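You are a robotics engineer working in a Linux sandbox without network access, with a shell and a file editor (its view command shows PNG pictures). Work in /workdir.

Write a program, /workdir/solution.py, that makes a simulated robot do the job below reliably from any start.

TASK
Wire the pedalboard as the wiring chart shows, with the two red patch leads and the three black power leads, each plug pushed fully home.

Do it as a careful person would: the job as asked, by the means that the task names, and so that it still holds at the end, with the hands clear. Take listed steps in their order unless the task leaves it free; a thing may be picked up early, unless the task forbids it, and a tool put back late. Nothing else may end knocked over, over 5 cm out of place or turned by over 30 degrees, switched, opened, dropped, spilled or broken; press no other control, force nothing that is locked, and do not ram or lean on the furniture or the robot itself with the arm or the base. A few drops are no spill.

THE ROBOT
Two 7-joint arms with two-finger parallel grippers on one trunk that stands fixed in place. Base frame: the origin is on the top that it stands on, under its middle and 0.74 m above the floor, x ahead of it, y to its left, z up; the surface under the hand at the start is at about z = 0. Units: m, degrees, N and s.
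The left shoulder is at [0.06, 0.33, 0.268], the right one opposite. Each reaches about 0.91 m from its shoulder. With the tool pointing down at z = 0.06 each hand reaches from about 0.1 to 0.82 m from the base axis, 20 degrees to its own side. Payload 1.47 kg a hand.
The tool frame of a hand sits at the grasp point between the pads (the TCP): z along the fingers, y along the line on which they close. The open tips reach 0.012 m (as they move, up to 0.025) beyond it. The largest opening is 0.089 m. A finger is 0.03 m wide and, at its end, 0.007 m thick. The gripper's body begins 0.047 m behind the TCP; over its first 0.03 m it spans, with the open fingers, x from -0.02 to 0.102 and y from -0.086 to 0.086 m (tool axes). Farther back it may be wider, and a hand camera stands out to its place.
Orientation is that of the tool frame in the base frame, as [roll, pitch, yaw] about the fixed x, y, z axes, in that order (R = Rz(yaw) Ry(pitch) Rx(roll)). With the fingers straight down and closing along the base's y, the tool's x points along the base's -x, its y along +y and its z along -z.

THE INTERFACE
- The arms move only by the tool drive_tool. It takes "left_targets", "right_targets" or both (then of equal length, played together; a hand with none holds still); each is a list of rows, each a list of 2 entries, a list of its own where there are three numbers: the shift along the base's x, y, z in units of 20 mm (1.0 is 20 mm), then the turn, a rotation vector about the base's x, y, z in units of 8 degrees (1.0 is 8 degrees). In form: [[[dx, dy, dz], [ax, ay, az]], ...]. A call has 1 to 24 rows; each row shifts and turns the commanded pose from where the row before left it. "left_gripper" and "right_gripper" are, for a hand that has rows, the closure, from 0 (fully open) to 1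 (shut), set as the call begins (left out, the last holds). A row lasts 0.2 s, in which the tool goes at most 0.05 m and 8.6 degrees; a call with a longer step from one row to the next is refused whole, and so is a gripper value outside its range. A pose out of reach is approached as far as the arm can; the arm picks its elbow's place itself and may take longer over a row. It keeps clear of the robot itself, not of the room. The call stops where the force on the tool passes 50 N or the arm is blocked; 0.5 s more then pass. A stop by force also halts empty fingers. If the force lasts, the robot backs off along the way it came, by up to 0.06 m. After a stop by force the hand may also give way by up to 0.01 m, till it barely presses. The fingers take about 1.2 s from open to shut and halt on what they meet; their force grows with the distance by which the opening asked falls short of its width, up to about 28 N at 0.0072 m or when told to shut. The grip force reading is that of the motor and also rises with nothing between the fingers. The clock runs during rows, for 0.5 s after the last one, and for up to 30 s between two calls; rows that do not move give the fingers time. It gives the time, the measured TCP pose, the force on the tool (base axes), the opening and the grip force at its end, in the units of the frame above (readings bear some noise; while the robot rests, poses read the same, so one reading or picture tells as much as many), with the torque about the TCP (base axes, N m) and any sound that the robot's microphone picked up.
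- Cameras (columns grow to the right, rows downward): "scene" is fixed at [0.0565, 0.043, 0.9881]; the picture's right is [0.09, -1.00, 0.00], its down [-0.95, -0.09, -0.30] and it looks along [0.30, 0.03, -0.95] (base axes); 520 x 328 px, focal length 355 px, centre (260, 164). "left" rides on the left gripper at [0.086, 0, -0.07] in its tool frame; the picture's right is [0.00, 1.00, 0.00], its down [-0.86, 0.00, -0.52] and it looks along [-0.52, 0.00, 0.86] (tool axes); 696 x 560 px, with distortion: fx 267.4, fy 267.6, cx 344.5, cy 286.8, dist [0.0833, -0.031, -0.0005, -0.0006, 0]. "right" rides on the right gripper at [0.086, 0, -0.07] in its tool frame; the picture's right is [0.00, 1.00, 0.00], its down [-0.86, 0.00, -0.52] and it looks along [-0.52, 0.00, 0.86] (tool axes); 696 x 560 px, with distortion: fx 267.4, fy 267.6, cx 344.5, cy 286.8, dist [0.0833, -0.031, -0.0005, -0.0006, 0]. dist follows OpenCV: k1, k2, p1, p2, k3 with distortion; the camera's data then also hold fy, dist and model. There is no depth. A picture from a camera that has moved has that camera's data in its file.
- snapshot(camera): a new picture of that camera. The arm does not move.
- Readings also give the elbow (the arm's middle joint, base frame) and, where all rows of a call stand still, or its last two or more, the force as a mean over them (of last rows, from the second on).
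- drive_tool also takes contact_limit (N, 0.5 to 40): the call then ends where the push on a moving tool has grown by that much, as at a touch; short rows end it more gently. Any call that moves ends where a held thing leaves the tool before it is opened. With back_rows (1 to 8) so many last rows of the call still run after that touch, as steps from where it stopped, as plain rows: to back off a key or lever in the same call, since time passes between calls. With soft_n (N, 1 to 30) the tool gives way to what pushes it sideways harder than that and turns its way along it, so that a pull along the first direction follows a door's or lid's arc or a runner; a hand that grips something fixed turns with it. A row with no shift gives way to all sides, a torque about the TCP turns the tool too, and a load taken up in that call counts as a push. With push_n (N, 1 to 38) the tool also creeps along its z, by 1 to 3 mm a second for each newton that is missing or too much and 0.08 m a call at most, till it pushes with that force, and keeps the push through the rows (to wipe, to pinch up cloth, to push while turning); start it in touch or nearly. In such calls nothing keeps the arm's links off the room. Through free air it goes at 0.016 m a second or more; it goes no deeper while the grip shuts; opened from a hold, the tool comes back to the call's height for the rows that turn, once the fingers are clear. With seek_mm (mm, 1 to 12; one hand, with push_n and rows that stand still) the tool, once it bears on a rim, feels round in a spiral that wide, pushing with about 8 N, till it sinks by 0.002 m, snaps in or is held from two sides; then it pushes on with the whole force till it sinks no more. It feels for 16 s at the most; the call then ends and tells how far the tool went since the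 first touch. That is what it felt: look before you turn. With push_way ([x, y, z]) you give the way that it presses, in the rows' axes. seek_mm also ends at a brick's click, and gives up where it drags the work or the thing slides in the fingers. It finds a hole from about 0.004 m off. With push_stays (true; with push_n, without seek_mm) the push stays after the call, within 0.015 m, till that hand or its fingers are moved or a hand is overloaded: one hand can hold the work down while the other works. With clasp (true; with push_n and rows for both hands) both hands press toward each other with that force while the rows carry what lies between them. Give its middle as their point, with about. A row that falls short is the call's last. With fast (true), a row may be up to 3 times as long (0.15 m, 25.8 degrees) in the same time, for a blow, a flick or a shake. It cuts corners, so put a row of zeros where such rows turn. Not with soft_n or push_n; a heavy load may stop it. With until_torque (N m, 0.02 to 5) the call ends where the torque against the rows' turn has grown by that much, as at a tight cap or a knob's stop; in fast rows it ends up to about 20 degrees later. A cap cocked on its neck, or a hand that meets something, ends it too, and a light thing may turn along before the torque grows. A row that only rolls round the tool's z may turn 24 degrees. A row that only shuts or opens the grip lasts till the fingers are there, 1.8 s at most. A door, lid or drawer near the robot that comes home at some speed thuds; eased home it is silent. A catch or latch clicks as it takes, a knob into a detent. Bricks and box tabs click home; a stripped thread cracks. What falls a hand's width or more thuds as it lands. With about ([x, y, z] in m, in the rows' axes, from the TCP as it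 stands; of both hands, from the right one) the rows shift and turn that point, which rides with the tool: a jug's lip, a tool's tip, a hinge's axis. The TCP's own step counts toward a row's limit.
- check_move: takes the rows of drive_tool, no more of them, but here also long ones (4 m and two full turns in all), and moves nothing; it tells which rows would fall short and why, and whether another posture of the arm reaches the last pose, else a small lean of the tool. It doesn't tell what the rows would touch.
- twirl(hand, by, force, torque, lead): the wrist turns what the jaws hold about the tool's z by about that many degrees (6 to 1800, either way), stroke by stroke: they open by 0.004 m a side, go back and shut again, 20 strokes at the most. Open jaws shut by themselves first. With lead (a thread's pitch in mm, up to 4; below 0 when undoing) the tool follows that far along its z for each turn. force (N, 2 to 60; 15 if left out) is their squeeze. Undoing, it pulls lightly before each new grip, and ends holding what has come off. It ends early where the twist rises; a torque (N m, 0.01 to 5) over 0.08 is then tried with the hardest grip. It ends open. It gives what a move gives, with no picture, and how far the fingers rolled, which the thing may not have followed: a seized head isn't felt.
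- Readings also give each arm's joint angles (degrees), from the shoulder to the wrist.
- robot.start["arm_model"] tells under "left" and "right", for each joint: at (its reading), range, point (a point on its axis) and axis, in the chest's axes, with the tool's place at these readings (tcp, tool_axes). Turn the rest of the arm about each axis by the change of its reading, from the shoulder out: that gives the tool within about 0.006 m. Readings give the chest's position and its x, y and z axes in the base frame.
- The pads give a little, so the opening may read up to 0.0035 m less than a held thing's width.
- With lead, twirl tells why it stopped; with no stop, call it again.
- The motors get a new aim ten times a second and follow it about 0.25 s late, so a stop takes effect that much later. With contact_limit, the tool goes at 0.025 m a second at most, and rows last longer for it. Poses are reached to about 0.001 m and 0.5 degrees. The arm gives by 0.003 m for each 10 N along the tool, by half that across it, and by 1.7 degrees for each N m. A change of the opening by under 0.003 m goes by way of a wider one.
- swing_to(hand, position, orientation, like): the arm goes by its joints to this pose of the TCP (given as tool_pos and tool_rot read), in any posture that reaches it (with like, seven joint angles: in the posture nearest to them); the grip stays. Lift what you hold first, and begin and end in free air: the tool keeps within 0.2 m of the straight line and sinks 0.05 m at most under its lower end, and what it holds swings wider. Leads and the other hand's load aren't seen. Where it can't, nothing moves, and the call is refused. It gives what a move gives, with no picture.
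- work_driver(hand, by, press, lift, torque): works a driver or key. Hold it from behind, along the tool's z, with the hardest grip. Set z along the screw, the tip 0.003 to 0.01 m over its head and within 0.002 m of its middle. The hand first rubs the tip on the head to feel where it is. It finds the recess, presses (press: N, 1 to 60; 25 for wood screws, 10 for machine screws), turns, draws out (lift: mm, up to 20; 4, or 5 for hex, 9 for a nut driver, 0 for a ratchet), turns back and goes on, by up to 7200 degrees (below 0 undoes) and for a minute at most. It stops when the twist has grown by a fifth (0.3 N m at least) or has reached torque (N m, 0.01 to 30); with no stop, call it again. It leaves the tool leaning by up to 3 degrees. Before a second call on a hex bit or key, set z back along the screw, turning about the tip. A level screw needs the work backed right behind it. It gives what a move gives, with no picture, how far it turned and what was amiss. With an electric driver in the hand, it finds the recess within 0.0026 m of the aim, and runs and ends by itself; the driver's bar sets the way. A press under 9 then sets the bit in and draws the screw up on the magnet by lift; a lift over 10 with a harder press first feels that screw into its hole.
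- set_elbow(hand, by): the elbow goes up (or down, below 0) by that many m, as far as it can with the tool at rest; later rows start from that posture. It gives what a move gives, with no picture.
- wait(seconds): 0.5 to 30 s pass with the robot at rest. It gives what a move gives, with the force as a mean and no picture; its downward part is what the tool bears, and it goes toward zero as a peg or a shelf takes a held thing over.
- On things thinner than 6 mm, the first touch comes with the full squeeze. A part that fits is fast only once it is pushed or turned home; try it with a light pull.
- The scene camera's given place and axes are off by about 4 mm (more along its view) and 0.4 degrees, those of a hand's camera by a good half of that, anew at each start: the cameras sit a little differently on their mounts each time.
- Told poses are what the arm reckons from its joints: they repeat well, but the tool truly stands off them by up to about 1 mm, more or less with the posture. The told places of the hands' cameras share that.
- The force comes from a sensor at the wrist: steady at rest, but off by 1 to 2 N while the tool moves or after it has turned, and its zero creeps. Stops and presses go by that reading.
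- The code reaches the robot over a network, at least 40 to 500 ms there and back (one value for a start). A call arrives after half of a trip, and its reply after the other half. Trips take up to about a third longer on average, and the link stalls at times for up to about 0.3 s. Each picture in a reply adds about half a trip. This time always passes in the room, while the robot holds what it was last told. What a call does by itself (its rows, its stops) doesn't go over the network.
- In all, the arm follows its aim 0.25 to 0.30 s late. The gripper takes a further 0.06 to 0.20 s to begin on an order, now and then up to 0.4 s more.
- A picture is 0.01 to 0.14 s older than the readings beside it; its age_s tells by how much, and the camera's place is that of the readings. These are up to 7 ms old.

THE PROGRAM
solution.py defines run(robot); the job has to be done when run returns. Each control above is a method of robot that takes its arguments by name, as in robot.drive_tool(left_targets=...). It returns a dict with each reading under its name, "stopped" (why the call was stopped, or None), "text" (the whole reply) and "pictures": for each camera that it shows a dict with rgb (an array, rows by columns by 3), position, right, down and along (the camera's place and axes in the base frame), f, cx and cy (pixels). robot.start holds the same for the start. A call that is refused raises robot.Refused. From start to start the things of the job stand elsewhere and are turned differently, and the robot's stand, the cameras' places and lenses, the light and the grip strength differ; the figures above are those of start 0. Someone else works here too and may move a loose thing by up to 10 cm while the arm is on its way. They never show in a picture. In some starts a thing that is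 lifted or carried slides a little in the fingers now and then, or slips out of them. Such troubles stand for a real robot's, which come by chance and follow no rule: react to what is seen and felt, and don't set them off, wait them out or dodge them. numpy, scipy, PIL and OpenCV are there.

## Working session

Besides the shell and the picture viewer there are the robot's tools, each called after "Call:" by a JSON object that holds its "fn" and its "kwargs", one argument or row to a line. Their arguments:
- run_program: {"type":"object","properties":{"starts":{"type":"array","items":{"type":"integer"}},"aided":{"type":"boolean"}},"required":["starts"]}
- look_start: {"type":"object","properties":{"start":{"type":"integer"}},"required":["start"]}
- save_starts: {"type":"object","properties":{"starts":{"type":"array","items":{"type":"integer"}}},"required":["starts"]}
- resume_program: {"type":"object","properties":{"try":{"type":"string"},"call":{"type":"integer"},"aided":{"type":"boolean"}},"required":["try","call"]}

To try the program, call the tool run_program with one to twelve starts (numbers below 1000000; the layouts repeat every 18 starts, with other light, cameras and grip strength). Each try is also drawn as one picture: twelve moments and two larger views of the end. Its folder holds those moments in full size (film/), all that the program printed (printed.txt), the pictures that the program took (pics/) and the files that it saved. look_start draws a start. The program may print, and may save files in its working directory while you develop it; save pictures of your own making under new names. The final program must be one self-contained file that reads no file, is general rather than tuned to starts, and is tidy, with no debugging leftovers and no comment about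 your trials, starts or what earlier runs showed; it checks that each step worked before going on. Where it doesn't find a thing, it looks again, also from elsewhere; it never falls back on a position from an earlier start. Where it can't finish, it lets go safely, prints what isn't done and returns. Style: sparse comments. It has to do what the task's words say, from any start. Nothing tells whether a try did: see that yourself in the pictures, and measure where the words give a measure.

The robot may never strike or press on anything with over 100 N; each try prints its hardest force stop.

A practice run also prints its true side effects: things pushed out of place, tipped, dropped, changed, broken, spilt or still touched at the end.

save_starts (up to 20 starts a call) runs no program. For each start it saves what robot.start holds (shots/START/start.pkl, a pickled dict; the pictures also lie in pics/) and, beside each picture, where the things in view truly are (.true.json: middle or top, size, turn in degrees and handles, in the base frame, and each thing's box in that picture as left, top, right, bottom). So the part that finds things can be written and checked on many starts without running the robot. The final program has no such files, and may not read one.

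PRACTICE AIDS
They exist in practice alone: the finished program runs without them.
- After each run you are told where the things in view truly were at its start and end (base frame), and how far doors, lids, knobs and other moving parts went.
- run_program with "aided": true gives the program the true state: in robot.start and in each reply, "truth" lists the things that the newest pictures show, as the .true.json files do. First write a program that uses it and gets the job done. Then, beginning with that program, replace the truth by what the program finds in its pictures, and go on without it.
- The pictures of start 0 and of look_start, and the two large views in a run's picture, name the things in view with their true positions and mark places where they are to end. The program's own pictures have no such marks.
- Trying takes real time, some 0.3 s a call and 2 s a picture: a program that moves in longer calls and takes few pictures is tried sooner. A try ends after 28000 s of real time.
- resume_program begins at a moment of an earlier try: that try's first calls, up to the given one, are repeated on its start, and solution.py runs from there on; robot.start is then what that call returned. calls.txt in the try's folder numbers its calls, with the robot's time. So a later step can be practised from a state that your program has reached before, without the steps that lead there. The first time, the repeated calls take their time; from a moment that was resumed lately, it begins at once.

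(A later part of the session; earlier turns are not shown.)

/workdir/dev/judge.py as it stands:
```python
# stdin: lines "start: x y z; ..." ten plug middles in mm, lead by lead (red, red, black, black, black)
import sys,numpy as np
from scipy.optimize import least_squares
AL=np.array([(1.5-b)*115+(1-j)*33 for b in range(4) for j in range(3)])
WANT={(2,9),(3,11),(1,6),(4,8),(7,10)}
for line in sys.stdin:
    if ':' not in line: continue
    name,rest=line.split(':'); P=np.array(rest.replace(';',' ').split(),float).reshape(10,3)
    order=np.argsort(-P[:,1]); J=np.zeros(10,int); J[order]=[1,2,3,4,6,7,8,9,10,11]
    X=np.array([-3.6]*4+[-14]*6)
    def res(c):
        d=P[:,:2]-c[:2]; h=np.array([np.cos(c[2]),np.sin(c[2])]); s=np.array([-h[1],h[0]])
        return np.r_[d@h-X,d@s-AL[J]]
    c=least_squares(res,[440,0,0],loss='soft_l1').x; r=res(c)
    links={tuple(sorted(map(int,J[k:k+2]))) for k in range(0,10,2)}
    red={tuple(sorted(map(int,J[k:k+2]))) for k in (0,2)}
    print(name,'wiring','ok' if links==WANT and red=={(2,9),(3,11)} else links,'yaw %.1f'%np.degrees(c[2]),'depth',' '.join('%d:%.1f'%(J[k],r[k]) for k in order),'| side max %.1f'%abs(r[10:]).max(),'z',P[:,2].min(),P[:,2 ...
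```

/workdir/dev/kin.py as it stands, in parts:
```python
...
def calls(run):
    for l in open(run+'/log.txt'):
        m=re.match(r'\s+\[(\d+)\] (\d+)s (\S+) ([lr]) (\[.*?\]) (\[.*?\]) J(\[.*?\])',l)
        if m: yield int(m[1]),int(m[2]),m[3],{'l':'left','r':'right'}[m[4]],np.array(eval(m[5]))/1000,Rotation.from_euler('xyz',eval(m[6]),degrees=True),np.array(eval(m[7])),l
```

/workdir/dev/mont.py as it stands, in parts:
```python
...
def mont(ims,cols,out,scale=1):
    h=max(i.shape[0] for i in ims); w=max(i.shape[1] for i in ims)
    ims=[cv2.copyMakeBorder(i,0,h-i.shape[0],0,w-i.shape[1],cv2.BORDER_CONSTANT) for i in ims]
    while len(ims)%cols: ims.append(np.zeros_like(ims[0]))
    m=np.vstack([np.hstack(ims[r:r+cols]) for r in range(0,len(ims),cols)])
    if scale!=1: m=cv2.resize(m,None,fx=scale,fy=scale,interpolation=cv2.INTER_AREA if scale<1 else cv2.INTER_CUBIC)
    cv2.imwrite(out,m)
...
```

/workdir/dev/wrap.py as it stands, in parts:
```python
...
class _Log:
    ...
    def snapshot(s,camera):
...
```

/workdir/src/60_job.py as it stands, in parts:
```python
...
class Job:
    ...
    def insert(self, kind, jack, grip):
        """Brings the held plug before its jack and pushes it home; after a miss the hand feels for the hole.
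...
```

```bash
cd /workdir && python dev/judge.py <<E
1017: 428 144 34;426 -151 34;428 193 34;426 -85 34;417 111 34;417 -36 34;417 -3 34;416 -117 34;418 226 34;417 30 34
1018: 436 133 34;442 -162 34;435 182 34;441 -96 34;429 -15 34;431 -129 34;424 214 34;428 19 34;427 99 34;429 -48 34
1019: 438 139 34;455 -155 34;435 188 34;452 -89 34;430 106 34;439 -41 34;437 -8 34;444 -123 34;423 220 34;435 25 34
1020: 466 134 34;286 -78 34;434 97 34;244 -128 34;479 166 34;352 18 33;405 78 34;310 -34 34;332 -9 34;257 -96 34
1021: 423 113 34;454 -163 34;428 64 34;462 -229 34;409 144 34;431 -50 34;422 30 34;439 -116 34;435 -83 34;448 -197 34
1022: 436 76 34;438 -219 34;435 125 34;438 -153 34;426 43 34;427 -105 34;424 158 34;427 -38 34;427 -71 35;428 -187 34
1023: 426 151 34;429 -127 34;427 102 34;430 -193 34;418 -45 34;419 -160 34;417 69 34;418 -78 34;415 184 34;418 -12 34
1024: 418 137 34;432 -141 34;420 88 34;436 -207 34;412 54 34;420 -93 34;406 169 34;416 -27 34;418 -59 34;424 -174 34
1025: 428 123 34;437 -155 34;430 74 34;440 -221 34;420 41 34;425 -107 34;424 -73 34;428 -188 34;417 155 34;423 -40 34
E
cat runs/029_start*/printed.txt runs/030_start*/printed.txt | cut -c1-60 | sed -E 's/(left|right) hand/hand/; s/stopped in row.*//; s/jack .* wasn/jack wasn/' | sort | uniq -c; ls runs/030_start1020; grep -n -i "block" runs/030_start1020/calls.txt | cut -c1-300
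```

```text
1017 wiring ok yaw -0.3 depth 1:0.0 2:-0.2 3:0.1 4:-0.3 6:0.2 7:0.4 8:0.6 9:-0.6 10:0.0 11:-0.2 | side max 1.3 z 34.0 34.0
1018 wiring ok yaw 1.2 depth 1:-0.1 2:-0.1 3:-0.1 4:0.6 6:-0.0 7:0.3 8:-0.4 9:0.2 10:-0.0 11:-0.1 | side max 1.1 z 34.0 34.0
1019 wiring ok yaw 3.5 depth 1:0.0 2:-0.3 3:-0.3 4:0.2 6:0.3 7:0.3 8:0.3 9:-0.0 10:0.3 11:-1.0 | side max 1.2 z 34.0 34.0
1020 wiring ok yaw -40.3 depth 1:-0.1 2:0.3 3:-0.3 4:0.3 6:-1.4 7:0.8 8:0.2 9:-0.1 10:-0.2 11:0.2 | side max 1.0 z 33.0 34.0
1021 wiring ok yaw 6.5 depth 1:0.1 2:0.1 3:-0.5 4:0.1 6:-0.1 7:0.2 8:0.4 9:-0.5 10:0.1 11:-0.0 | side max 1.1 z 34.0 34.0
1022 wiring ok yaw 0.6 depth 1:-0.5 2:-0.3 3:0.3 4:0.3 6:0.5 7:0.2 8:-0.1 9:0.0 10:0.1 11:-0.6 | side max 0.7 z 34.0 35.0
1023 wiring ok yaw 0.6 depth 1:-0.4 2:-0.2 3:0.3 4:0.3 6:0.4 7:0.1 8:-0.3 9:-0.2 10:-0.2 11:0.1 | side max 0.7 z 34.0 34.0
1024 wiring ok yaw 3.0 depth 1:0.2 2:0.1 3:-0.5 4:0.1 6:-0.1 7:0.2 8:0.4 9:-0.5 10:0.2 11:0.0 | side max 1.0 z 34.0 34.0
1025 wiring ok yaw 1.9 depth 1:0.4 2:-0.1 3:0.3 4:-0.4 6:-0.1 7:-0.1 8:-0.3 9:-0.2 10:0.1 11:0.6 | side max 1.2 z 34.0 34.0
      5 Trying again: a finger came down on something
      2 Trying again: the hand didn't get there: 
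      6 Trying again: the hand didn't get there: stopped in ro
      2 Trying again: the jack wasn't seen
      3 Trying again: the lead caught or slipped: 
calls.txt
film
film.png
pics
printed.txt
solution.py
```

View /workdir/runs/030_start1020/film.png

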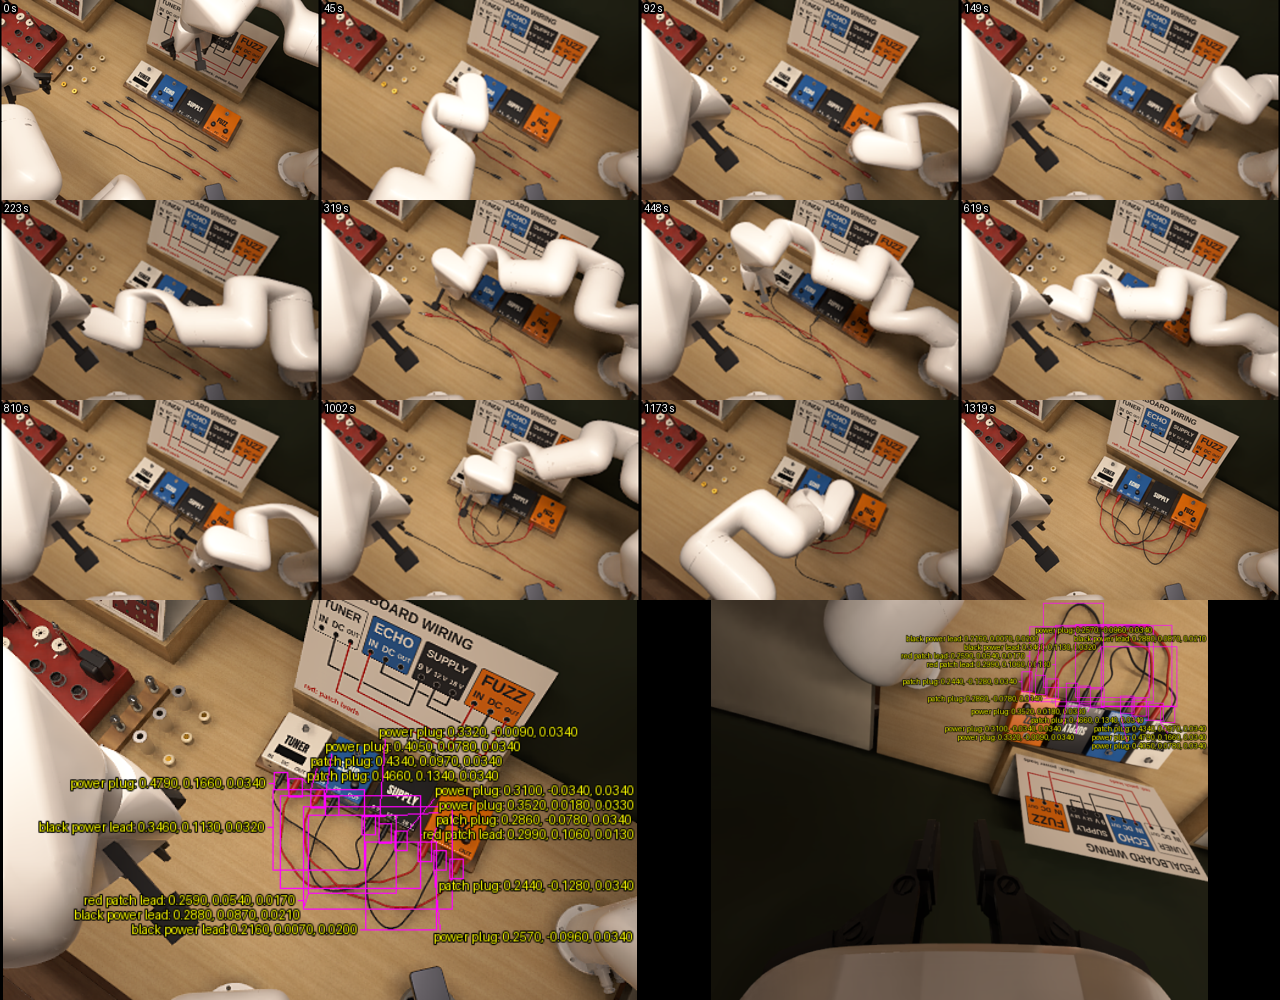

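```bash
cd /workdir && head -5 runs/030_start1020/calls.txt | cut -c1-400; wc -l runs/030_start1020/calls.txt; cut -c1-90 runs/030_start1020/calls.txt | sed -n '380,607p' | awk '{printf "%s | ", $0} NR%4==0{print ""}' | cut -c1-260; ls runs/030_start1020/pics | tr '\n' ' ' | cut -c1-3500; ls runs/030_start1020/film; grep -l "blocked" runs/*/log.txt runs/*/printed.txt
```

```text
1 1.8 s drive_tool
2 4.1 s drive_tool
3 11.3 s swing_to
4 13.0 s swing_to
5 13.5 s snapshot
607 runs/030_start1020/calls.txt
380 865.9 s drive_tool | 381 867.1 s drive_tool | 382 868.4 s drive_tool | 383 869.7 s drive_tool | 
384 871.8 s drive_tool | 385 873.0 s drive_tool | 386 874.7 s drive_tool | 387 876.0 s drive_tool | 
388 877.2 s drive_tool | 389 878.4 s drive_tool | 390 879.8 s drive_tool | 391 881.0 s drive_tool | 
392 882.2 s drive_tool | 393 883.7 s drive_tool | 394 885.4 s drive_tool | 395 886.8 s drive_tool | 
396 889.0 s drive_tool | 397 890.9 s swing_to | 398 891.4 s snapshot | 399 893.9 s swing_to | 
400 894.4 s snapshot | 401 897.0 s swing_to | 402 897.5 s snapshot | 403 900.1 s swing_to | 
404 900.6 s snapshot | 405 902.8 s swing_to | 406 903.3 s check_move | 407 905.6 s drive_tool | 
408 908.4 s drive_tool | 409 910.0 s drive_tool | 410 911.3 s drive_tool | 411 912.6 s drive_tool | 
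412 913.9 s drive_tool | 413 915.2 s drive_tool | 414 916.4 s drive_tool | 415 917.6 s drive_tool | 
416 918.9 s drive_tool | 417 920.1 s drive_tool | 418 921.4 s drive_tool | 419 922.7 s drive_tool | 
420 924.0 s drive_tool | 421 925.2 s drive_tool | 422 926.5 s drive_tool | 423 928.1 s drive_tool | 
424 929.6 s drive_tool | 425 931.7 s drive_tool | 426 933.7 s swing_to | 427 934.2 s snapshot | 
428 936.5 s swing_to | 429 937.0 s snapshot | 430 939.6 s swing_to | 431 940.1 s snapshot | 
432 942.4 s swing_to | 433 943.0 s snapshot | 434 951.0 s swing_to | 435 951.5 s snapshot | 
436 954.8 s swing_to | 437 955.3 s check_move | 438 957.1 s drive_tool | 439 959.1 s drive_tool | 
440 960.3 s drive_tool | 441 962.0 s drive_tool | 442 966.8 s drive_tool | 443 974.7 s drive_tool | 
444 975.3 s snapshot | 445 981.3 s drive_tool | 446 982.5 s drive_tool | 447 983.8 s drive_tool | 
448 985.1 s drive_tool | 449 986.4 s drive_tool | 450 987.8 s drive_tool | 451 989.0 s drive_tool | 
452 990.4 s drive_tool | 453 991.6 s drive_tool | 454 992.8 s drive_tool | 455 994.1 s drive_tool | 
456 995.4 s drive_tool | 457 996.6 s drive_tool | 458 997.9 s drive_tool | 459 999.1 s drive_tool | 
460 1000.4 s drive_tool | 461 1001.7 s drive_tool | 462 1002.9 s drive_tool | 463 1004.2 s drive_tool | 
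464 1005.5 s drive_tool | 465 1006.7 s drive_tool | 466 1008.0 s drive_tool | 467 1010.1 s drive_tool | 
468 1011.5 s drive_tool | 469 1013.6 s drive_tool | 470 1015.7 s swing_to | 471 1016.2 s snapshot | 
472 1022.8 s swing_to | 473 1023.3 s snapshot | 474 1027.4 s swing_to | 475 1027.9 s check_move | 
476 1029.7 s drive_tool | 477 1031.5 s drive_tool | 478 1032.8 s drive_tool | 479 1034.7 s drive_tool | 
480 1040.5 s drive_tool | 481 1044.7 s drive_tool | 482 1046.4 s drive_tool | 483 1047.8 s drive_tool | 
484 1051.3 s drive_tool | 485 1053.1 s drive_tool | 486 1056.9 s swing_to | 487 1057.5 s snapshot | 
488 1063.1 s swing_to | 489 1063.6 s snapshot | 490 1068.0 s swing_to | 491 1068.5 s check_move | 
492 1070.5 s drive_tool | 493 1072.3 s drive_tool | 494 1073.5 s drive_tool | 495 1075.2 s drive_tool | 
496 1080.0 s drive_tool | 497 1084.2 s drive_tool | 498 1084.7 s snapshot | 499 1090.7 s drive_tool | 
500 1092.1 s drive_tool | 501 1093.4 s drive_tool | 502 1094.7 s drive_tool | 503 1095.9 s drive_tool | 
504 1097.3 s drive_tool | 505 1098.5 s drive_tool | 506 1099.8 s drive_tool | 507 1101.2 s drive_tool | 
508 1102.4 s drive_tool | 509 1103.7 s drive_tool | 510 1104.9 s drive_tool | 511 1106.1 s drive_tool | 
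512 1107.5 s drive_tool | 513 1108.8 s drive_tool | 514 1110.0 s drive_tool | 515 1111.4 s drive_tool | 
516 1112.6 s drive_tool | 517 1114.0 s drive_tool | 518 1115.3 s drive_tool | 519 1116.6 s drive_tool | 
520 1117.8 s drive_tool | 521 1119.9 s drive_tool | 522 1121.4 s drive_tool | 523 1123.5 s drive_tool | 
524 1125.8 s swing_to | 525 1126.4 s snapshot | 526 1132.1 s swing_to | 527 1134.6 s swing_to | 
528 1135.4 s snapshot | 529 1137.9 s swing_to | 530 1138.4 s check_move | 531 1140.3 s drive_tool | 
532 1142.1 s drive_tool | 533 1143.5 s drive_tool | 534 1145.3 s drive_tool | 535 1150.1 s drive_tool | 
536 1167.3 s drive_tool | 537 1167.9 s snapshot | 538 1173.4 s drive_tool | 539 1174.8 s drive_tool | 
540 1176.0 s drive_tool | 541 1177.3 s drive_tool | 542 1178.5 s drive_tool | 543 1179.8 s drive_tool | 
544 1181.1 s drive_tool | 545 1182.4 s drive_tool | 546 1183.7 s drive_tool | 547 1185.0 s drive_tool | 
548 1186.4 s drive_tool | 549 1187.6 s drive_tool | 550 1188.9 s drive_tool | 551 1191.4 s drive_tool | 
552 1193.0 s drive_tool | 553 1195.1 s drive_tool | 554 1197.7 s swing_to | 555 1200.0 s swing_to | 
556 1200.4 s snapshot | 557 1206.0 s swing_to | 558 1208.7 s swing_to | 559 1209.2 s snapshot | 
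560 1216.4 s swing_to | 561 1217.0 s check_move | 562 1219.1 s drive_tool | 563 1220.9 s drive_tool | 
564 1222.2 s drive_tool | 565 1224.0 s drive_tool | 566 1229.8 s drive_tool | 567 1233.0 s drive_tool | 
568 1234.7 s drive_tool | 569 1236.2 s drive_tool | 570 1239.7 s drive_tool | 571 1241.5 s drive_tool | 
572 1247.3 s swing_to | 573 1249.7 s swing_to | 574 1250.2 s snapshot | 575 1255.7 s swing_to | 
576 1256.3 s snapshot | 577 1259.6 s swing_to | 578 1260.1 s check_move | 579 1262.1 s drive_tool | 
580 1264.0 s drive_tool | 581 1265.3 s drive_tool | 582 1267.2 s drive_tool | 583 1272.0 s drive_tool | 
584 1281.0 s drive_tool | 585 1281.5 s snapshot | 586 1286.9 s drive_tool | 587 1288.2 s drive_tool | 
588 1289.4 s drive_tool | 589 1290.8 s drive_tool | 590 1292.0 s drive_tool | 591 1293.2 s drive_tool | 
592 1294.5 s drive_tool | 593 1295.9 s drive_tool | 594 1297.2 s drive_tool | 595 1298.4 s drive_tool | 
596 1299.7 s drive_tool | 597 1300.9 s drive_tool | 598 1303.1 s drive_tool | 599 1304.5 s drive_tool | 
600 1306.6 s drive_tool | 601 1308.8 s swing_to | 602 1309.3 s snapshot | 603 1311.7 s swing_to | 
604 1312.3 s snapshot | 605 1314.8 s swing_to | 606 1315.3 s snapshot | 607 1318.3 s swing_to | 
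000_left.json 000_left.png 000_right.json 000_right.png 000_scene.json 000_scene.png 006_right.json 006_right.png 008_right.json 008_right.png 011_right.json 011_right.png 014_right.json 014_right.png 016_right.json 016_right.png 020_right.json 020_right.png 023_right.json 023_right.png 028_left.json 028_left.png 031_left.json 031_left.png 035_left.json 035_left.png 039_left.json 039_left.png 043_right.json 043_right.png 046_right.json 046_right.png 061_right.json 061_right.png 064_right.json 064_right.png 078_right.json 078_right.png 081_right.json 081_right.png 093_right.json 093_right.png 117_right.json 117_right.png 120_right.json 120_right.png 136_right.json 136_right.png 139_right.json 139_right.png 150_right.json 150_right.png 177_right.json 177_right.png 180_right.json 180_right.png 182_right.json 182_right.png 184_right.json 184_right.png 187_right.json 187_right.png 198_right.json 198_right.png 200_right.json 200_right.png 211_right.json 211_right.png 213_right.json 213_right.png 224_right.json 224_right.png 227_right.json 227_right.png 243_right.json 243_right.png 246_right.json 246_right.png 261_right.json 261_right.png 263_right.json 263_right.png 273_right.json 273_right.png 293_right.json 293_right.png 295_right.json 295_right.png 305_right.json 305_right.png 325_right.json 325_right.png 327_right.json 327_right.png 337_right.json 337_right.png 366_right.json 366_right.png 368_right.json 368_right.png 385_right.json 385_right.png 387_right.json 387_right.png 389_right.json 389_right.png 391_right.json 391_right.png 393_right.json 393_right.png 403_right.json 403_right.png 448_right.json 448_right.png 450_right.json 450_right.png 452_right.json 452_right.png 455_right.json 455_right.png 478_right.json 478_right.png 480_right.json 480_right.png 482_right.json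 482_right.png 484_right.json 484_right.png 487_right.json 487_right.png 496_right.json 496_right.png 524_right.json 524_right.png 526_right.json 526_right.png 541_right.json 541_right.png 543_right.json 543_right.png 552_right.json 552_right.png 580_right.json 580_right.png 583_left.json 583_left.png 592_left.json 592_left.png 612_right.json 612_right.png 615_left.json 615_left.png 631_right.json 631_right.png 633_right.json 633_right.png 642_right.json 642_right.png 660_right.json 660_right.png 662_right.json 662_right.png 664_right.json 664_right.png 
00_0s.png
01_45s.png
02_92s.png
03_149s.png
04_223s.png
05_319s.png
06_448s.png
07_619s.png
08_810s.png
09_1002s.png
10_1173s.png
11_1319s.png
runs/008_start30/log.txt
runs/030_start1020/printed.txt
```

```bash
cd /workdir && grep -n -B6 -A3 "blocked" runs/008_start30/log.txt | cut -c1-230 | head -50; ls runs/030_start1020/pics/*.png | tail -14; cat runs/030_start1020/printed.txt | cut -c1-200; cat dev/mont.py
```

```text
28-lead black 15.5 (None, [-34.0, -193.0], -90, 0.85) (None, [-37.0, 182.0], 90, 0.88)
29-hindrances [[0.0, 0.0], [0.0, 0.0], [0.0, 0.0], [0.0, 0.1], [0.27, 0.17]]
30-plan [('black', [-34, -193, -37, 182], (1, 6)), ('black', [-103, 250, -103, -126], (4, 8)), ('red', [-74, 187, -94, -285], (2, 9)), ('red', [-139, 287, -148, -185], (3, 11)), ('black', [-239, 241, -196, -131], (7, 10))] 2.55 [0
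31-MOVE black 6 [ -34. -193.]
32-   [22] 43s park l [209.2, 360.8, 480.2] [-179.8, 0.1, -122.5] J[-119,-69,16,106,24,139,143] F[0.3, 0.4, 0.2] g21.5 
33-   [23] check ['right_targets'] 'every row is in reach'
34:   [24] 46s look_from r [205.6, -361.9, 480.2] [179.8, 1.2, 121.1] J[74,-63,-17,109,-22,132,-70] F[-2.0, 1.0, 2.5] g22.0 the right forearm leant on something, up to 303 N | hardest press of base, trunk or arm so far: 299 N | st
35-   [25] snapshot right pick_up
36-SETBACK the plug has moved
37-   [26] 48s let_go r [205.5, -361.9, 480.2] [179.8, 1.2, 121.1] J[74,-63,-17,109,-22,132,-70] F[-1.9, 0.8, 2.4] g28.1 hardest press of base, trunk or arm so far: 299 N | stops so far: 1
--
45-lead black 1.5 (None, [-195.0, -131.0], -84, 0.95) (None, [-238.0, 241.0], 97, 0.97)
46-lead black 5.3 (None, [-34.0, -193.0], -88, 0.94) (None, [-37.0, 181.0], 90, 0.96)
47-hindrances [[0.05, 0.0], [0.0, 0.0], [0.1, 0.0], [0.0, 0.0], [0.31, 0.27]]
48-plan [('black', [-34, -193, -37, 181], (1, 6)), ('black', [-102, -125, -102, 249], (4, 8)), ('red', [-93, -285, -74, 186], (2, 9)), ('red', [-139, 285, -147, -185], (3, 11)), ('black', [-195, -131, -238, 241], (7, 10))] 2.64 [0
49-MOVE black 6 [ -34. -193.]
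50-   [30] check ['right_targets'] 'every row is in reach'
51:   [31] 60s look_from r [348.1, 59.3, 239.0] [-180.0, -23.1, 135.8] J[144,-37,-87,115,-16,63,-72] F[1.6, 0.4, -0.3] g22.0 the right forearm leant on something, up to 164 N | hardest press of base, trunk or arm so far: 299 N | s
52-   [32] snapshot right pick_up
53-hover [ 0.8 -0.7  0. ] -2.0 0.99 back 0.019 open 0.022 entry 0 roll 15 risk 0.31
54-   [33] 65s come_down r [195.7, -51.0, 50.3] [164.9, -0.2, 45.4] J[93,-5,-22,155,-26,38,46] F[-3.5, 1.6, 4.8] g22.0 the right forearm leant on something, up to 29 N | hardest press of base, trunk or arm so far: 299 N | stops so
--
838-   [405] 829s insert r [282.4, -21.5, 57.3] [-176.5, -7.0, 116.2] J[-56,-8,109,146,28,34,-87] F[1.3, -0.5, -2.0] g16.5 hardest press of base, trunk or arm so far: 299 N | stops so far: 2
839-   [406] 831s insert r [282.2, -21.5, 57.2] [-176.5, -7.0, 116.2] J[-56,-8,109,146,28,35,-87] F[1.5, -0.6, -2.2] g0.0 hardest press of base, trunk or arm so far: 299 N | stops so far: 2
840-   [407] 834s insert r [254.1, 7.2, 53.3] [-176.5, -7.0, 116.2] J[-55,-11,114,145,33,34,-85] F[1.4, -0.4, -1.9] g0.0 hardest press of base, trunk or arm so far: 299 N | stops so far: 2
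841-SETBACK the plug isn't held
842-   [408] 835s let_go r [254.5, 7.1, 53.2] [-176.5, -7.0, 116.2] J[-55,-11,114,144,33,34,-85] F[1.7, -0.4, -2.2] g15.9 hardest press of base, trunk or arm so far: 299 N | stops so far: 2
843-   [409] 836s let_go r [254.0, 7.5, 82.8] [-176.5, -7.0, 116.3] J[-44,4,101,145,7,35,-65] F[1.8, -1.1, -2.1] g15.9 hardest press of base, trunk or arm so far: 299 N | stops so far: 2
844:   [410] 839s park r [245.1, -80.3, 198.6] [-178.0, -5.1, 117.9] J[-84,41,138,149,-23,64,-46] F[1.5, -0.4, -2.3] g22.0 the right forearm leant on something, up to 53 N | hardest press of base, trunk or arm so far: 299 N | stop
845-   [411] 843s swing r [209.7, -360.2, 480.2] [179.7, 0.0, 122.5] J[-5,-50,-2,112,-2,118,-130] F[1.4, -0.3, -2.4] g22.0 hardest press of base, trunk or arm so far: 299 N | stops so far: 3
846-real 1063 cpu 203
runs/030_start1020/pics/541_right.png
runs/030_start1020/pics/543_right.png
runs/030_start1020/pics/552_right.png
runs/030_start1020/pics/580_right.png
runs/030_start1020/pics/583_left.png
runs/030_start1020/pics/592_left.png
runs/030_start1020/pics/612_right.png
runs/030_start1020/pics/615_left.png
runs/030_start1020/pics/631_right.png
runs/030_start1020/pics/633_right.png
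runs/030_start1020/pics/642_right.png
runs/030_start1020/pics/660_right.png
runs/030_start1020/pics/662_right.png
runs/030_start1020/pics/664_right.png
Trying again: the right hand didn't get there: stopped in row 7 (right hand): the force on the tool changed by as much as was asked; the commanded pose now lies on the row's line, as far along as the 
Trying again: the right hand didn't get there: stopped in row 10 (right hand): the force on the tool changed by as much as was asked; the commanded pose now lies on the row's line, as far along as the
Trying again: a finger came down on something
Trying again: a finger came down on something
Trying again: a finger came down on something
Trying again: the lead caught or slipped: stopped in row 2 (right hand): the arm was blocked (forearm on something outside); the commanded pose is now the measured one
import sys,cv2,numpy as np,pickle
def load(f):
    if f.endswith('.pkl'): return cv2.cvtColor(pickle.load(open(f,'rb'))['rgb'],cv2.COLOR_RGB2BGR)
    return cv2.imread(f)
def mont(ims,cols,out,scale=1):
    h=max(i.shape[0] for i in ims); w=max(i.shape[1] for i in ims)
    ims=[cv2.copyMakeBorder(i,0,h-i.shape[0],0,w-i.shape[1],cv2.BORDER_CONSTANT) for i in ims]
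    while len(ims)%cols: ims.append(np.zeros_like(ims[0]))
    m=np.vstack([np.hstack(ims[r:r+cols]) for r in range(0,len(ims),cols)])
    if scale!=1: m=cv2.resize(m,None,fx=scale,fy=scale,interpolation=cv2.INTER_AREA if scale<1 else cv2.INTER_CUBIC)
    cv2.imwrite(out,m)
if __name__=='__main__':
    mont([load(f) for f in sys.argv[4:]],int(sys.argv[2]),sys.argv[1],float(sys.argv[3]))
```

```bash
cd /workdir && for f in runs/*/log.txt; do n=$(grep -c "leant on" $f); [ $n -gt 0 ] && echo "$f $n $(grep -o 'leant on something, up to [0-9]* N' $f | sort -k6 -n | tail -1)"; done; ls runs | grep -E "start(12|30|48|66|84|102|120|1020)$"; cat > solution.py <<'E'
import cv2, numpy as np
def run(robot):
    print(robot.start["text"])
    for cam in ("scene", "left", "right"):
        p = robot.snapshot(camera=cam)["pictures"][cam]
        cv2.imwrite(f"probe_{cam}.png", np.asarray(p["rgb"])[..., ::-1])
    print(robot.wait(seconds=0.5)["text"])
E
```

```text
runs/008_start30/log.txt 4 leant on something, up to 303 N
005_start30
007_start30
008_start30
009_start30
022_start102
025_start120
030_start1020
```

Call:
{"fn": "resume_program", "kwargs": {
  "try": "030_start1020",
  "call": 567
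}}

```text
start 1020: the program ran to its end; ended at 1237 s after 4 calls; force stops 0; side effects: pb lead4 is still touched; picture: runs/031_start1020/film.png
truly, at the start (base frame, m): red patch lead middle [0.263, 0.08, 0.003]; patch plug middle [0.438, 0.247, 0.007], turned -38.0 degrees; patch plug middle [0.087, -0.086, 0.007], turned 126.0 degrees; red patch lead middle [0.29, 0.191, 0.003]; patch plug middle [0.461, 0.362, 0.007], turned -35.0 degrees; patch plug middle [0.117, 0.021, 0.007], turned 120.0 degrees; black power lead middle [0.327, 0.078, 0.002]; power plug middle [0.456, 0.213, 0.005], turned 136.0 degrees; power plug middle [0.198, -0.057, 0.005], turned -43.0 degrees; black power lead middle [0.325, 0.173, 0.002]; power plug middle [0.456, 0.307, 0.005], turned 135.0 degrees; power plug middle [0.196, 0.039, 0.005], turned -44.0 degrees; black power lead middle [0.238, 0.248, 0.002]; power plug middle [0.353, 0.395, 0.005], turned 142.0 degrees; power plug middle [0.125, 0.099, 0.005], turned -37.0 degrees; wiring chart middle [0.558, -0.097, 0.191], turned -133.0 degrees
truly, at the end (base frame, m): red patch lead middle [0.299, 0.105, 0.013]; patch plug middle [0.466, 0.134, 0.034], turned -127.0 degrees; patch plug middle [0.286, -0.078, 0.034], turned -130.0 degrees; red patch lead middle [0.259, 0.055, 0.017]; patch plug middle [0.434, 0.097, 0.034], turned 50.0 degrees; patch plug middle [0.244, -0.128, 0.034], turned 51.0 degrees; black power lead middle [0.346, 0.113, 0.032]; power plug middle [0.479, 0.166, 0.034], turned -123.0 degrees; power plug middle [0.352, 0.018, 0.033], turned -149.0 degrees; black power lead middle [0.288, 0.088, 0.022]; power plug middle [0.405, 0.078, 0.034], turned -136.0 degrees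; power plug middle [0.31, -0.034, 0.034], turned -128.0 degrees; black power lead middle [0.281, 0.107, 0.02]; power plug middle [0.332, -0.009, 0.034], turned 46.0 degrees; power plug middle [0.174, 0.082, 0.008], turned 168.0 degrees; pedalboard middle [0.424, -0.012, 0.039], turned -130.0 degrees
time_s: 1233.0
left_tool_pos: [0.2159, 0.1001, 0.0317]
left_tool_rot: [-179.9, 0.1, 22.9]
left_wrist_force: [0.0, 0.2, 0.0]
left_ft_torque: [-0.01, 0.01, -0.01]
left_finger_gap: 0.0028
left_grip_force: 26.2
left_joint angles: [68.5, -10.4, -14.5, 167.6, -6.5, 22.7, 83.1]
left_elbow: [0.0709, 0.3382, 0.565]
right_tool_pos: [0.23, -0.3103, 0.5206]
right_tool_rot: [-179.9, 0.1, 151.3]
right_wrist_force: [-0.1, 0.3, 0.0]
right_ft_torque: [-0.04, -0.01, 0.01]
right_finger_gap: 0.0216
right_grip_force: 0.1
right_joint angles: [8.7, -41.7, -0.6, 100.1, -0.6, 121.6, -143.4]
right_elbow: [-0.094, -0.354, 0.5221]
left joints allow a turn about the tool's z of: [300.0, -100.0]
chest position: [0.0, -0.0, 0.2681]
chest axes: [[1.0, 0.0, 0.0], [0.0, 1.0, 0.0], [0.0, 0.0, 1.0]]
hardest press of base, trunk or arm so far: 70 N
stops so far: 1
time_s: 1236.9
left_tool_pos: [0.216, 0.1, 0.032]
left_tool_rot: [-179.9, 0.1, 22.9]
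left_wrist_force: [0.3, 0.0, 0.0]
left_mean force: [0.2, 0.05, 0.01]
left_ft_torque: [0.0, 0.06, 0.0]
left_finger_gap: 0.0028
left_grip_force: 25.7
left_joint angles: [68.5, -10.5, -14.5, 167.6, -6.5, 22.7, 83.1]
left_elbow: [0.0709, 0.3382, 0.565]
right_tool_pos: [0.23, -0.3102, 0.5205]
right_tool_rot: [-179.9, 0.1, 151.3]
right_wrist_force: [-0.3, 0.4, 0.3]
right_mean force: [-0.16, 0.37, 0.14]
right_ft_torque: [-0.06, -0.04, 0.01]
right_finger_gap: 0.0216
right_grip_force: 0.0
right_joint angles: [8.7, -41.7, -0.6, 100.1, -0.6, 121.6, -143.4]
right_elbow: [-0.094, -0.354, 0.5221]
chest position: [0.0, -0.0, 0.2681]
chest axes: [[1.0, 0.0, 0.0], [0.0, 1.0, 0.0], [0.0, 0.0, 1.0]]
hardest press of base, trunk or arm so far: 70 N
stops so far: 1
```

Call:
{"fn": "resume_program", "kwargs": {
  "try": "030_start1020",
  "call": 481
}}

```text
start 1020: the program ran to its end; ended at 1049 s after 4 calls; force stops 0; side effects: pb lead1 is still touched; picture: runs/032_start1020/film.png
truly, at the start (base frame, m): red patch lead middle [0.263, 0.08, 0.003]; patch plug middle [0.438, 0.247, 0.007], turned -38.0 degrees; patch plug middle [0.087, -0.086, 0.007], turned 126.0 degrees; red patch lead middle [0.29, 0.191, 0.003]; patch plug middle [0.461, 0.362, 0.007], turned -35.0 degrees; patch plug middle [0.117, 0.021, 0.007], turned 120.0 degrees; black power lead middle [0.327, 0.078, 0.002]; power plug middle [0.456, 0.213, 0.005], turned 136.0 degrees; power plug middle [0.198, -0.057, 0.005], turned -43.0 degrees; black power lead middle [0.325, 0.173, 0.002]; power plug middle [0.456, 0.307, 0.005], turned 135.0 degrees; power plug middle [0.196, 0.039, 0.005], turned -44.0 degrees; black power lead middle [0.238, 0.248, 0.002]; power plug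 middle [0.353, 0.395, 0.005], turned 142.0 degrees; power plug middle [0.125, 0.099, 0.005], turned -37.0 degrees; wiring chart middle [0.558, -0.097, 0.191], turned -133.0 degrees
truly, at the end (base frame, m): red patch lead middle [0.298, 0.11, 0.012]; patch plug middle [0.466, 0.136, 0.034], turned -128.0 degrees; patch plug middle [0.283, -0.072, 0.034], turned -132.0 degrees; red patch lead middle [0.276, 0.089, 0.015]; patch plug middle [0.434, 0.1, 0.034], turned 49.0 degrees; patch plug middle [0.167, -0.091, 0.007], turned -48.0 degrees; black power lead middle [0.346, 0.118, 0.032]; power plug middle [0.48, 0.168, 0.034], turned -124.0 degrees; power plug middle [0.35, 0.022, 0.033], turned -149.0 degrees; black power lead middle [0.296, 0.1, 0.024]; power plug middle [0.404, 0.082, 0.034], turned -137.0 degrees; power plug middle [0.307, -0.029, 0.034], turned -130.0 degrees; black power lead middle [0.236, 0.249, 0.002]; power plug middle [0.353, 0.396, 0.006], turned 130.0 degrees; power plug middle [0.125, 0.1, 0.006], turned -34.0 degrees; pedalboard middle [0.421, -0.009, 0.039], turned -131.0 degrees
time_s: 1044.7
left_tool_pos: [0.2296, 0.3099, 0.5202]
left_tool_rot: [180.0, 0.1, -151.6]
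left_wrist_force: [0.3, 0.6, -0.3]
left_ft_torque: [-0.09, 0.01, -0.01]
left_finger_gap: 0.0216
left_grip_force: 0.1
left_joint angles: [9.4, -41.9, -0.9, 100.2, -0.7, 121.5, -143.2]
left_elbow: [-0.0941, 0.3562, 0.521]
right_tool_pos: [0.2199, -0.0274, 0.0328]
right_tool_rot: [180.0, 0.0, 51.3]
right_wrist_force: [-0.1, -0.3, 0.4]
right_ft_torque: [0.03, 0.01, 0.01]
right_finger_gap: 0.0039
right_grip_force: 26.2
right_joint angles: [68.1, 0.6, -5.9, 155.3, 0.2, 24.1, 10.7]
right_elbow: [0.086, -0.281, 0.5601]
right joints allow a turn about the tool's z of: [160.0, -180.0]
chest position: [0.0, -0.0, 0.2681]
chest axes: [[1.0, 0.0, 0.0], [0.0, 1.0, 0.0], [0.0, 0.0, 1.0]]
hardest press of base, trunk or arm so far: 70 N
stops so far: 1
time_s: 1048.6
left_tool_pos: [0.2296, 0.3099, 0.5202]
left_tool_rot: [180.0, 0.1, -151.6]
left_wrist_force: [0.1, 0.4, -0.1]
left_mean force: [0.15, 0.57, -0.18]
left_ft_torque: [-0.05, -0.02, -0.01]
left_finger_gap: 0.0216
left_grip_force: 0.1
left_joint angles: [9.4, -41.9, -0.9, 100.2, -0.7, 121.5, -143.2]
left_elbow: [-0.0941, 0.3562, 0.521]
right_tool_pos: [0.22, -0.0273, 0.0329]
right_tool_rot: [180.0, 0.0, 51.3]
right_wrist_force: [-0.1, -0.4, 0.1]
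right_mean force: [-0.15, -0.33, 0.16]
right_ft_torque: [0.04, 0.01, 0.0]
right_finger_gap: 0.0039
right_grip_force: 26.0
right_joint angles: [68.1, 0.6, -6.0, 155.3, 0.2, 24.1, 10.7]
right_elbow: [0.086, -0.281, 0.5601]
chest position: [0.0, -0.0, 0.2681]
chest axes: [[1.0, 0.0, 0.0], [0.0, 1.0, 0.0], [0.0, 0.0, 1.0]]
hardest press of base, trunk or arm so far: 70 N
stops so far: 1
```

```bash
cd /workdir && cp solution.py dev/probe.py && cp dev/solution_v9.py solution.py && python - <<'E'
L=[l.split() for l in open('runs/030_start1020/calls.txt')]
t=0;out=[]
for n,tt,_,name in L[:440]:
    d=float(tt)-t;t=float(tt)
    out.append({'snapshot':'\n[%s P %.0fs]'%(n,t),'swing_to':'~%.1f'%d,'check_move':'chk'}.get(name,'%.1f'%d))
print(' '.join(out))
E
```

```text
1.8 2.3 ~7.2 ~1.7 
[5 P 14s] ~2.6 
[7 P 17s] ~3.4 
[9 P 21s] ~3.0 
[11 P 24s] ~2.0 
[13 P 27s] 1.6 ~1.5 
[16 P 30s] 1.5 ~2.1 
[19 P 34s] ~3.5 ~7.2 
[22 P 46s] ~7.8 
[24 P 54s] 1.7 ~7.4 
[27 P 64s] 1.7 ~7.4 
[30 P 73s] ~3.6 ~2.4 
[33 P 80s] ~7.6 
[35 P 88s] ~4.7 chk 1.9 1.8 1.3 2.4 1.5 1.6 1.7 ~3.9 
[46 P 110s] ~8.5 
[48 P 118s] ~4.9 chk 1.9 1.8 1.2 3.0 2.0 1.4 1.8 ~3.9 
[59 P 141s] ~7.2 
[61 P 149s] ~4.6 chk 1.9 1.8 1.4 4.4 1.6 4.8 7.9 
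[71 P 178s] 5.7 1.3 1.3 1.4 1.2 1.3 1.2 1.3 1.3 1.2 1.4 1.3 1.2 1.3 1.3 1.2 2.0 1.5 2.1 ~1.8 
[92 P 211s] ~12.0 
[94 P 224s] ~4.4 chk 1.9 1.8 1.4 1.6 5.9 5.2 1.8 1.4 3.5 1.9 ~3.5 
[108 P 259s] ~11.0 
[110 P 270s] ~7.2 chk 1.9 1.8 1.3 2.3 1.9 4.8 3.5 
[120 P 296s] 5.8 1.4 1.3 1.3 1.3 1.3 1.3 1.2 1.3 1.3 1.4 1.5 1.3 1.2 1.3 1.3 1.2 1.3 1.3 1.3 2.1 1.4 2.1 ~2.2 
[145 P 335s] ~2.7 
[147 P 338s] ~3.4 
[149 P 342s] ~4.3 
[151 P 347s] ~12.6 
[153 P 360s] ~3.8 chk 2.0 2.0 1.3 2.3 1.5 1.9 ~3.5 
[163 P 380s] ~9.3 
[165 P 390s] ~3.6 chk 2.0 1.9 1.3 1.5 1.7 2.1 ~3.5 
[175 P 408s] ~9.4 
[177 P 418s] ~3.7 chk 2.1 1.9 1.3 2.2 1.7 2.6 ~3.5 
[187 P 438s] ~9.9 
[189 P 449s] ~4.5 chk 1.9 2.6 1.3 1.6 5.9 5.8 1.3 1.7 1.4 3.5 2.1 ~3.0 
[204 P 486s] ~13.5 
[206 P 500s] ~3.8 chk 1.8 1.9 1.2 1.9 5.8 4.3 1.7 1.4 3.4 1.9 ~3.7 
[220 P 534s] ~9.7 
[222 P 545s] ~4.4 chk 1.9 1.9 1.2 1.9 4.7 7.0 
[231 P 569s] 5.6 1.2 1.3 1.3 1.2 1.3 1.3 1.2 1.4 1.2 1.2 1.3 1.3 1.2 2.1 1.5 2.2 ~1.8 
[250 P 599s] ~8.6 
[252 P 608s] ~3.4 chk 2.1 1.9 1.3 1.9 4.7 9.2 
[261 P 633s] 5.6 1.3 1.3 1.2 1.3 1.2 1.3 1.3 1.3 1.2 1.4 1.2 1.3 1.3 2.0 1.5 2.2 ~1.9 
[280 P 664s] ~8.2 
[282 P 672s] ~3.5 chk 2.0 1.9 1.3 2.0 4.7 4.4 
[291 P 693s] 6.0 1.3 1.3 1.2 1.3 1.2 1.4 1.2 1.2 1.4 1.3 1.2 1.4 1.2 1.3 1.3 1.3 1.2 1.4 1.2 1.3 1.2 1.2 2.1 1.6 2.2 ~2.0 
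[319 P 736s] ~7.7 
[321 P 744s] ~4.7 chk 2.0 1.8 1.3 4.1 1.7 6.4 2.9 8.8 1.8 1.8 1.6 2.4 ~4.0 
[337 P 790s] ~2.2 
[339 P 793s] ~2.6 
[341 P 796s] ~2.2 
[343 P 799s] ~6.0 
[345 P 805s] ~4.4 chk 1.9 1.9 1.3 1.6 4.7 5.4 
[354 P 827s] 6.0 1.3 1.2 1.2 1.4 1.2 1.3 1.3 1.2 1.3 1.3 1.3 1.3 1.3 1.4 1.3 1.3 1.3 1.5 1.2 1.4 1.2 1.4 1.2 1.3 1.4 1.2 1.3 1.3 2.1 1.2 1.7 1.3 1.2 1.2 1.4 1.2 1.2 1.5 1.7 1.4 2.2 ~1.9 
[398 P 891s] ~2.5 
[400 P 894s] ~2.6 
[402 P 898s] ~2.6 
[404 P 901s] ~2.2 chk 2.3 2.8 1.6 1.3 1.3 1.3 1.3 1.2 1.2 1.3 1.2 1.3 1.3 1.3 1.2 1.3 1.6 1.5 2.1 ~2.0 
[427 P 934s] ~2.3 
[429 P 937s] ~2.6 
[431 P 940s] ~2.3 
[433 P 943s] ~8.0 
[435 P 952s] ~3.3 chk 1.8 2.0 1.2
```

```bash
cd /workdir && cp dev/probe.py solution.py && python - <<'E'
import cv2,sys
sys.path.insert(0,'dev')
from mont import mont
d='runs/030_start1020/pics/'
mont([cv2.imread(d+f) for f in ('366_right.png','368_right.png','662_right.png','664_right.png')],2,'v/a.png')
E
```

```text
(no output)
```

View /workdir/v/a.png

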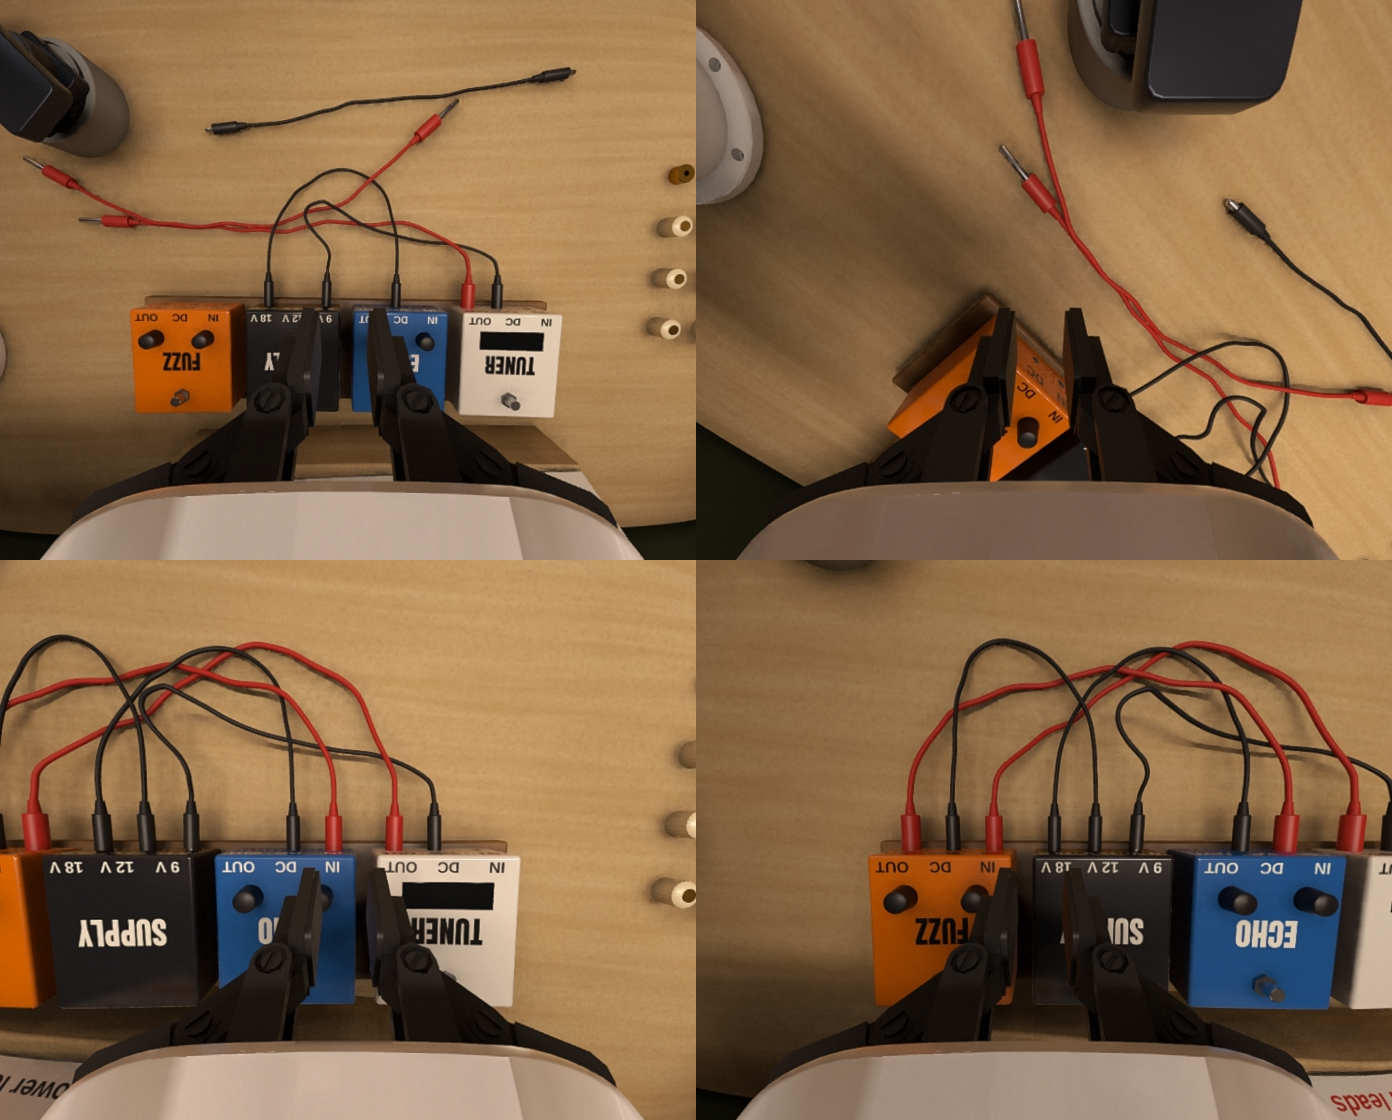

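Call:
{"fn": "resume_program", "kwargs": {
  "try": "030_start1020",
  "call": 330
}}

```text
start 1020: the program ran to its end; ended at 773 s after 4 calls; force stops 0; side effects: pb lead0 b is still touched; picture: runs/033_start1020/film.png
truly, at the start (base frame, m): red patch lead middle [0.263, 0.08, 0.003]; patch plug middle [0.438, 0.247, 0.007], turned -38.0 degrees; patch plug middle [0.087, -0.086, 0.007], turned 126.0 degrees; red patch lead middle [0.29, 0.191, 0.003]; patch plug middle [0.461, 0.362, 0.007], turned -35.0 degrees; patch plug middle [0.117, 0.021, 0.007], turned 120.0 degrees; black power lead middle [0.327, 0.078, 0.002]; power plug middle [0.456, 0.213, 0.005], turned 136.0 degrees; power plug middle [0.198, -0.057, 0.005], turned -43.0 degrees; black power lead middle [0.325, 0.173, 0.002]; power plug middle [0.456, 0.307, 0.005], turned 135.0 degrees; power plug middle [0.196, 0.039, 0.005], turned -44.0 degrees; black power lead middle [0.238, 0.248, 0.002]; power plug middle [0.353, 0.395, 0.005], turned 142.0 degrees; power plug middle [0.125, 0.099, 0.005], turned -37.0 degrees; wiring chart middle [0.558, -0.097, 0.191], turned -133.0 degrees
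truly, at the end (base frame, m): red patch lead middle [0.29, 0.1, 0.035]; patch plug middle [0.464, 0.15, 0.034], turned -137.0 degrees; patch plug middle [0.153, -0.062, 0.087], turned -159.0 degrees; red patch lead middle [0.206, 0.058, 0.006]; patch plug middle [0.299, 0.271, 0.007], turned -9.0 degrees; patch plug middle [0.024, -0.087, 0.007], turned 113.0 degrees; black power lead middle [0.344, 0.141, 0.033]; power plug middle [0.48, 0.179, 0.034], turned -133.0 degrees; power plug middle [0.338, 0.046, 0.034], turned -149.0 degrees; black power lead middle [0.283, 0.123, 0.021]; power plug middle [0.397, 0.101, 0.034], turned -138.0 degrees; power plug middle [0.291, -0.001, 0.034], turned -135.0 degrees; black power lead middle [0.236, 0.249, 0.002]; power plug middle [0.353, 0.396, 0.006], turned 130.0 degrees; power plug middle [0.125, 0.1, 0.006], turned -34.0 degrees; pedalboard middle [0.406, 0.009, 0.039], turned -136.0 degrees
time_s: 769.1
left_tool_pos: [0.2296, 0.3099, 0.5202]
left_tool_rot: [180.0, 0.1, -151.6]
left_wrist_force: [0.3, 0.2, -0.3]
left_ft_torque: [-0.05, 0.02, -0.02]
left_finger_gap: 0.0216
left_grip_force: 0.1
left_joint angles: [9.2, -41.9, -0.8, 100.2, -0.7, 121.5, -143.4]
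left_elbow: [-0.0941, 0.3562, 0.521]
right_tool_pos: [0.1538, -0.0609, 0.1085]
right_tool_rot: [179.4, -20.1, 49.8]
right_wrist_force: [0.2, 0.0, -0.2]
right_ft_torque: [-0.01, 0.04, 0.0]
right_finger_gap: 0.0137
right_grip_force: 26.2
right_joint angles: [98.4, -42.9, -33.2, 174.8, -55.8, 35.9, 64.0]
right_elbow: [0.113, -0.491, 0.5131]
right joints allow a turn about the tool's z of: [160.0, -250.0]
the right forearm leant on something, up to 70 N
chest position: [0.0, -0.0, 0.2681]
chest axes: [[1.0, 0.0, 0.0], [0.0, 1.0, 0.0], [0.0, 0.0, 1.0]]
hardest press of base, trunk or arm so far: 70 N
stops so far: 1
stopped in row 2 (right hand): the arm was blocked (forearm on something outside); the commanded pose is now the measured one
time_s: 773.0
left_tool_pos: [0.2296, 0.31, 0.5202]
left_tool_rot: [180.0, 0.1, -151.6]
left_wrist_force: [0.3, 0.2, -0.4]
left_mean force: [0.41, 0.31, -0.47]
left_ft_torque: [-0.04, 0.03, -0.02]
left_finger_gap: 0.0216
left_grip_force: 0.1
left_joint angles: [9.2, -41.9, -0.8, 100.2, -0.7, 121.5, -143.4]
left_elbow: [-0.0941, 0.3562, 0.521]
right_tool_pos: [0.1537, -0.061, 0.1085]
right_tool_rot: [179.4, -20.1, 49.8]
right_wrist_force: [-0.1, 0.0, -0.2]
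right_mean force: [0.0, -0.1, -0.12]
right_ft_torque: [-0.01, 0.0, -0.01]
right_finger_gap: 0.0137
right_grip_force: 26.0
right_joint angles: [98.4, -42.9, -33.3, 174.8, -55.8, 35.9, 64.0]
right_elbow: [0.1129, -0.4911, 0.5119]
chest position: [0.0, -0.0, 0.2681]
chest axes: [[1.0, 0.0, 0.0], [0.0, 1.0, 0.0], [0.0, 0.0, 1.0]]
hardest press of base, trunk or arm so far: 70 N
stops so far: 1
```

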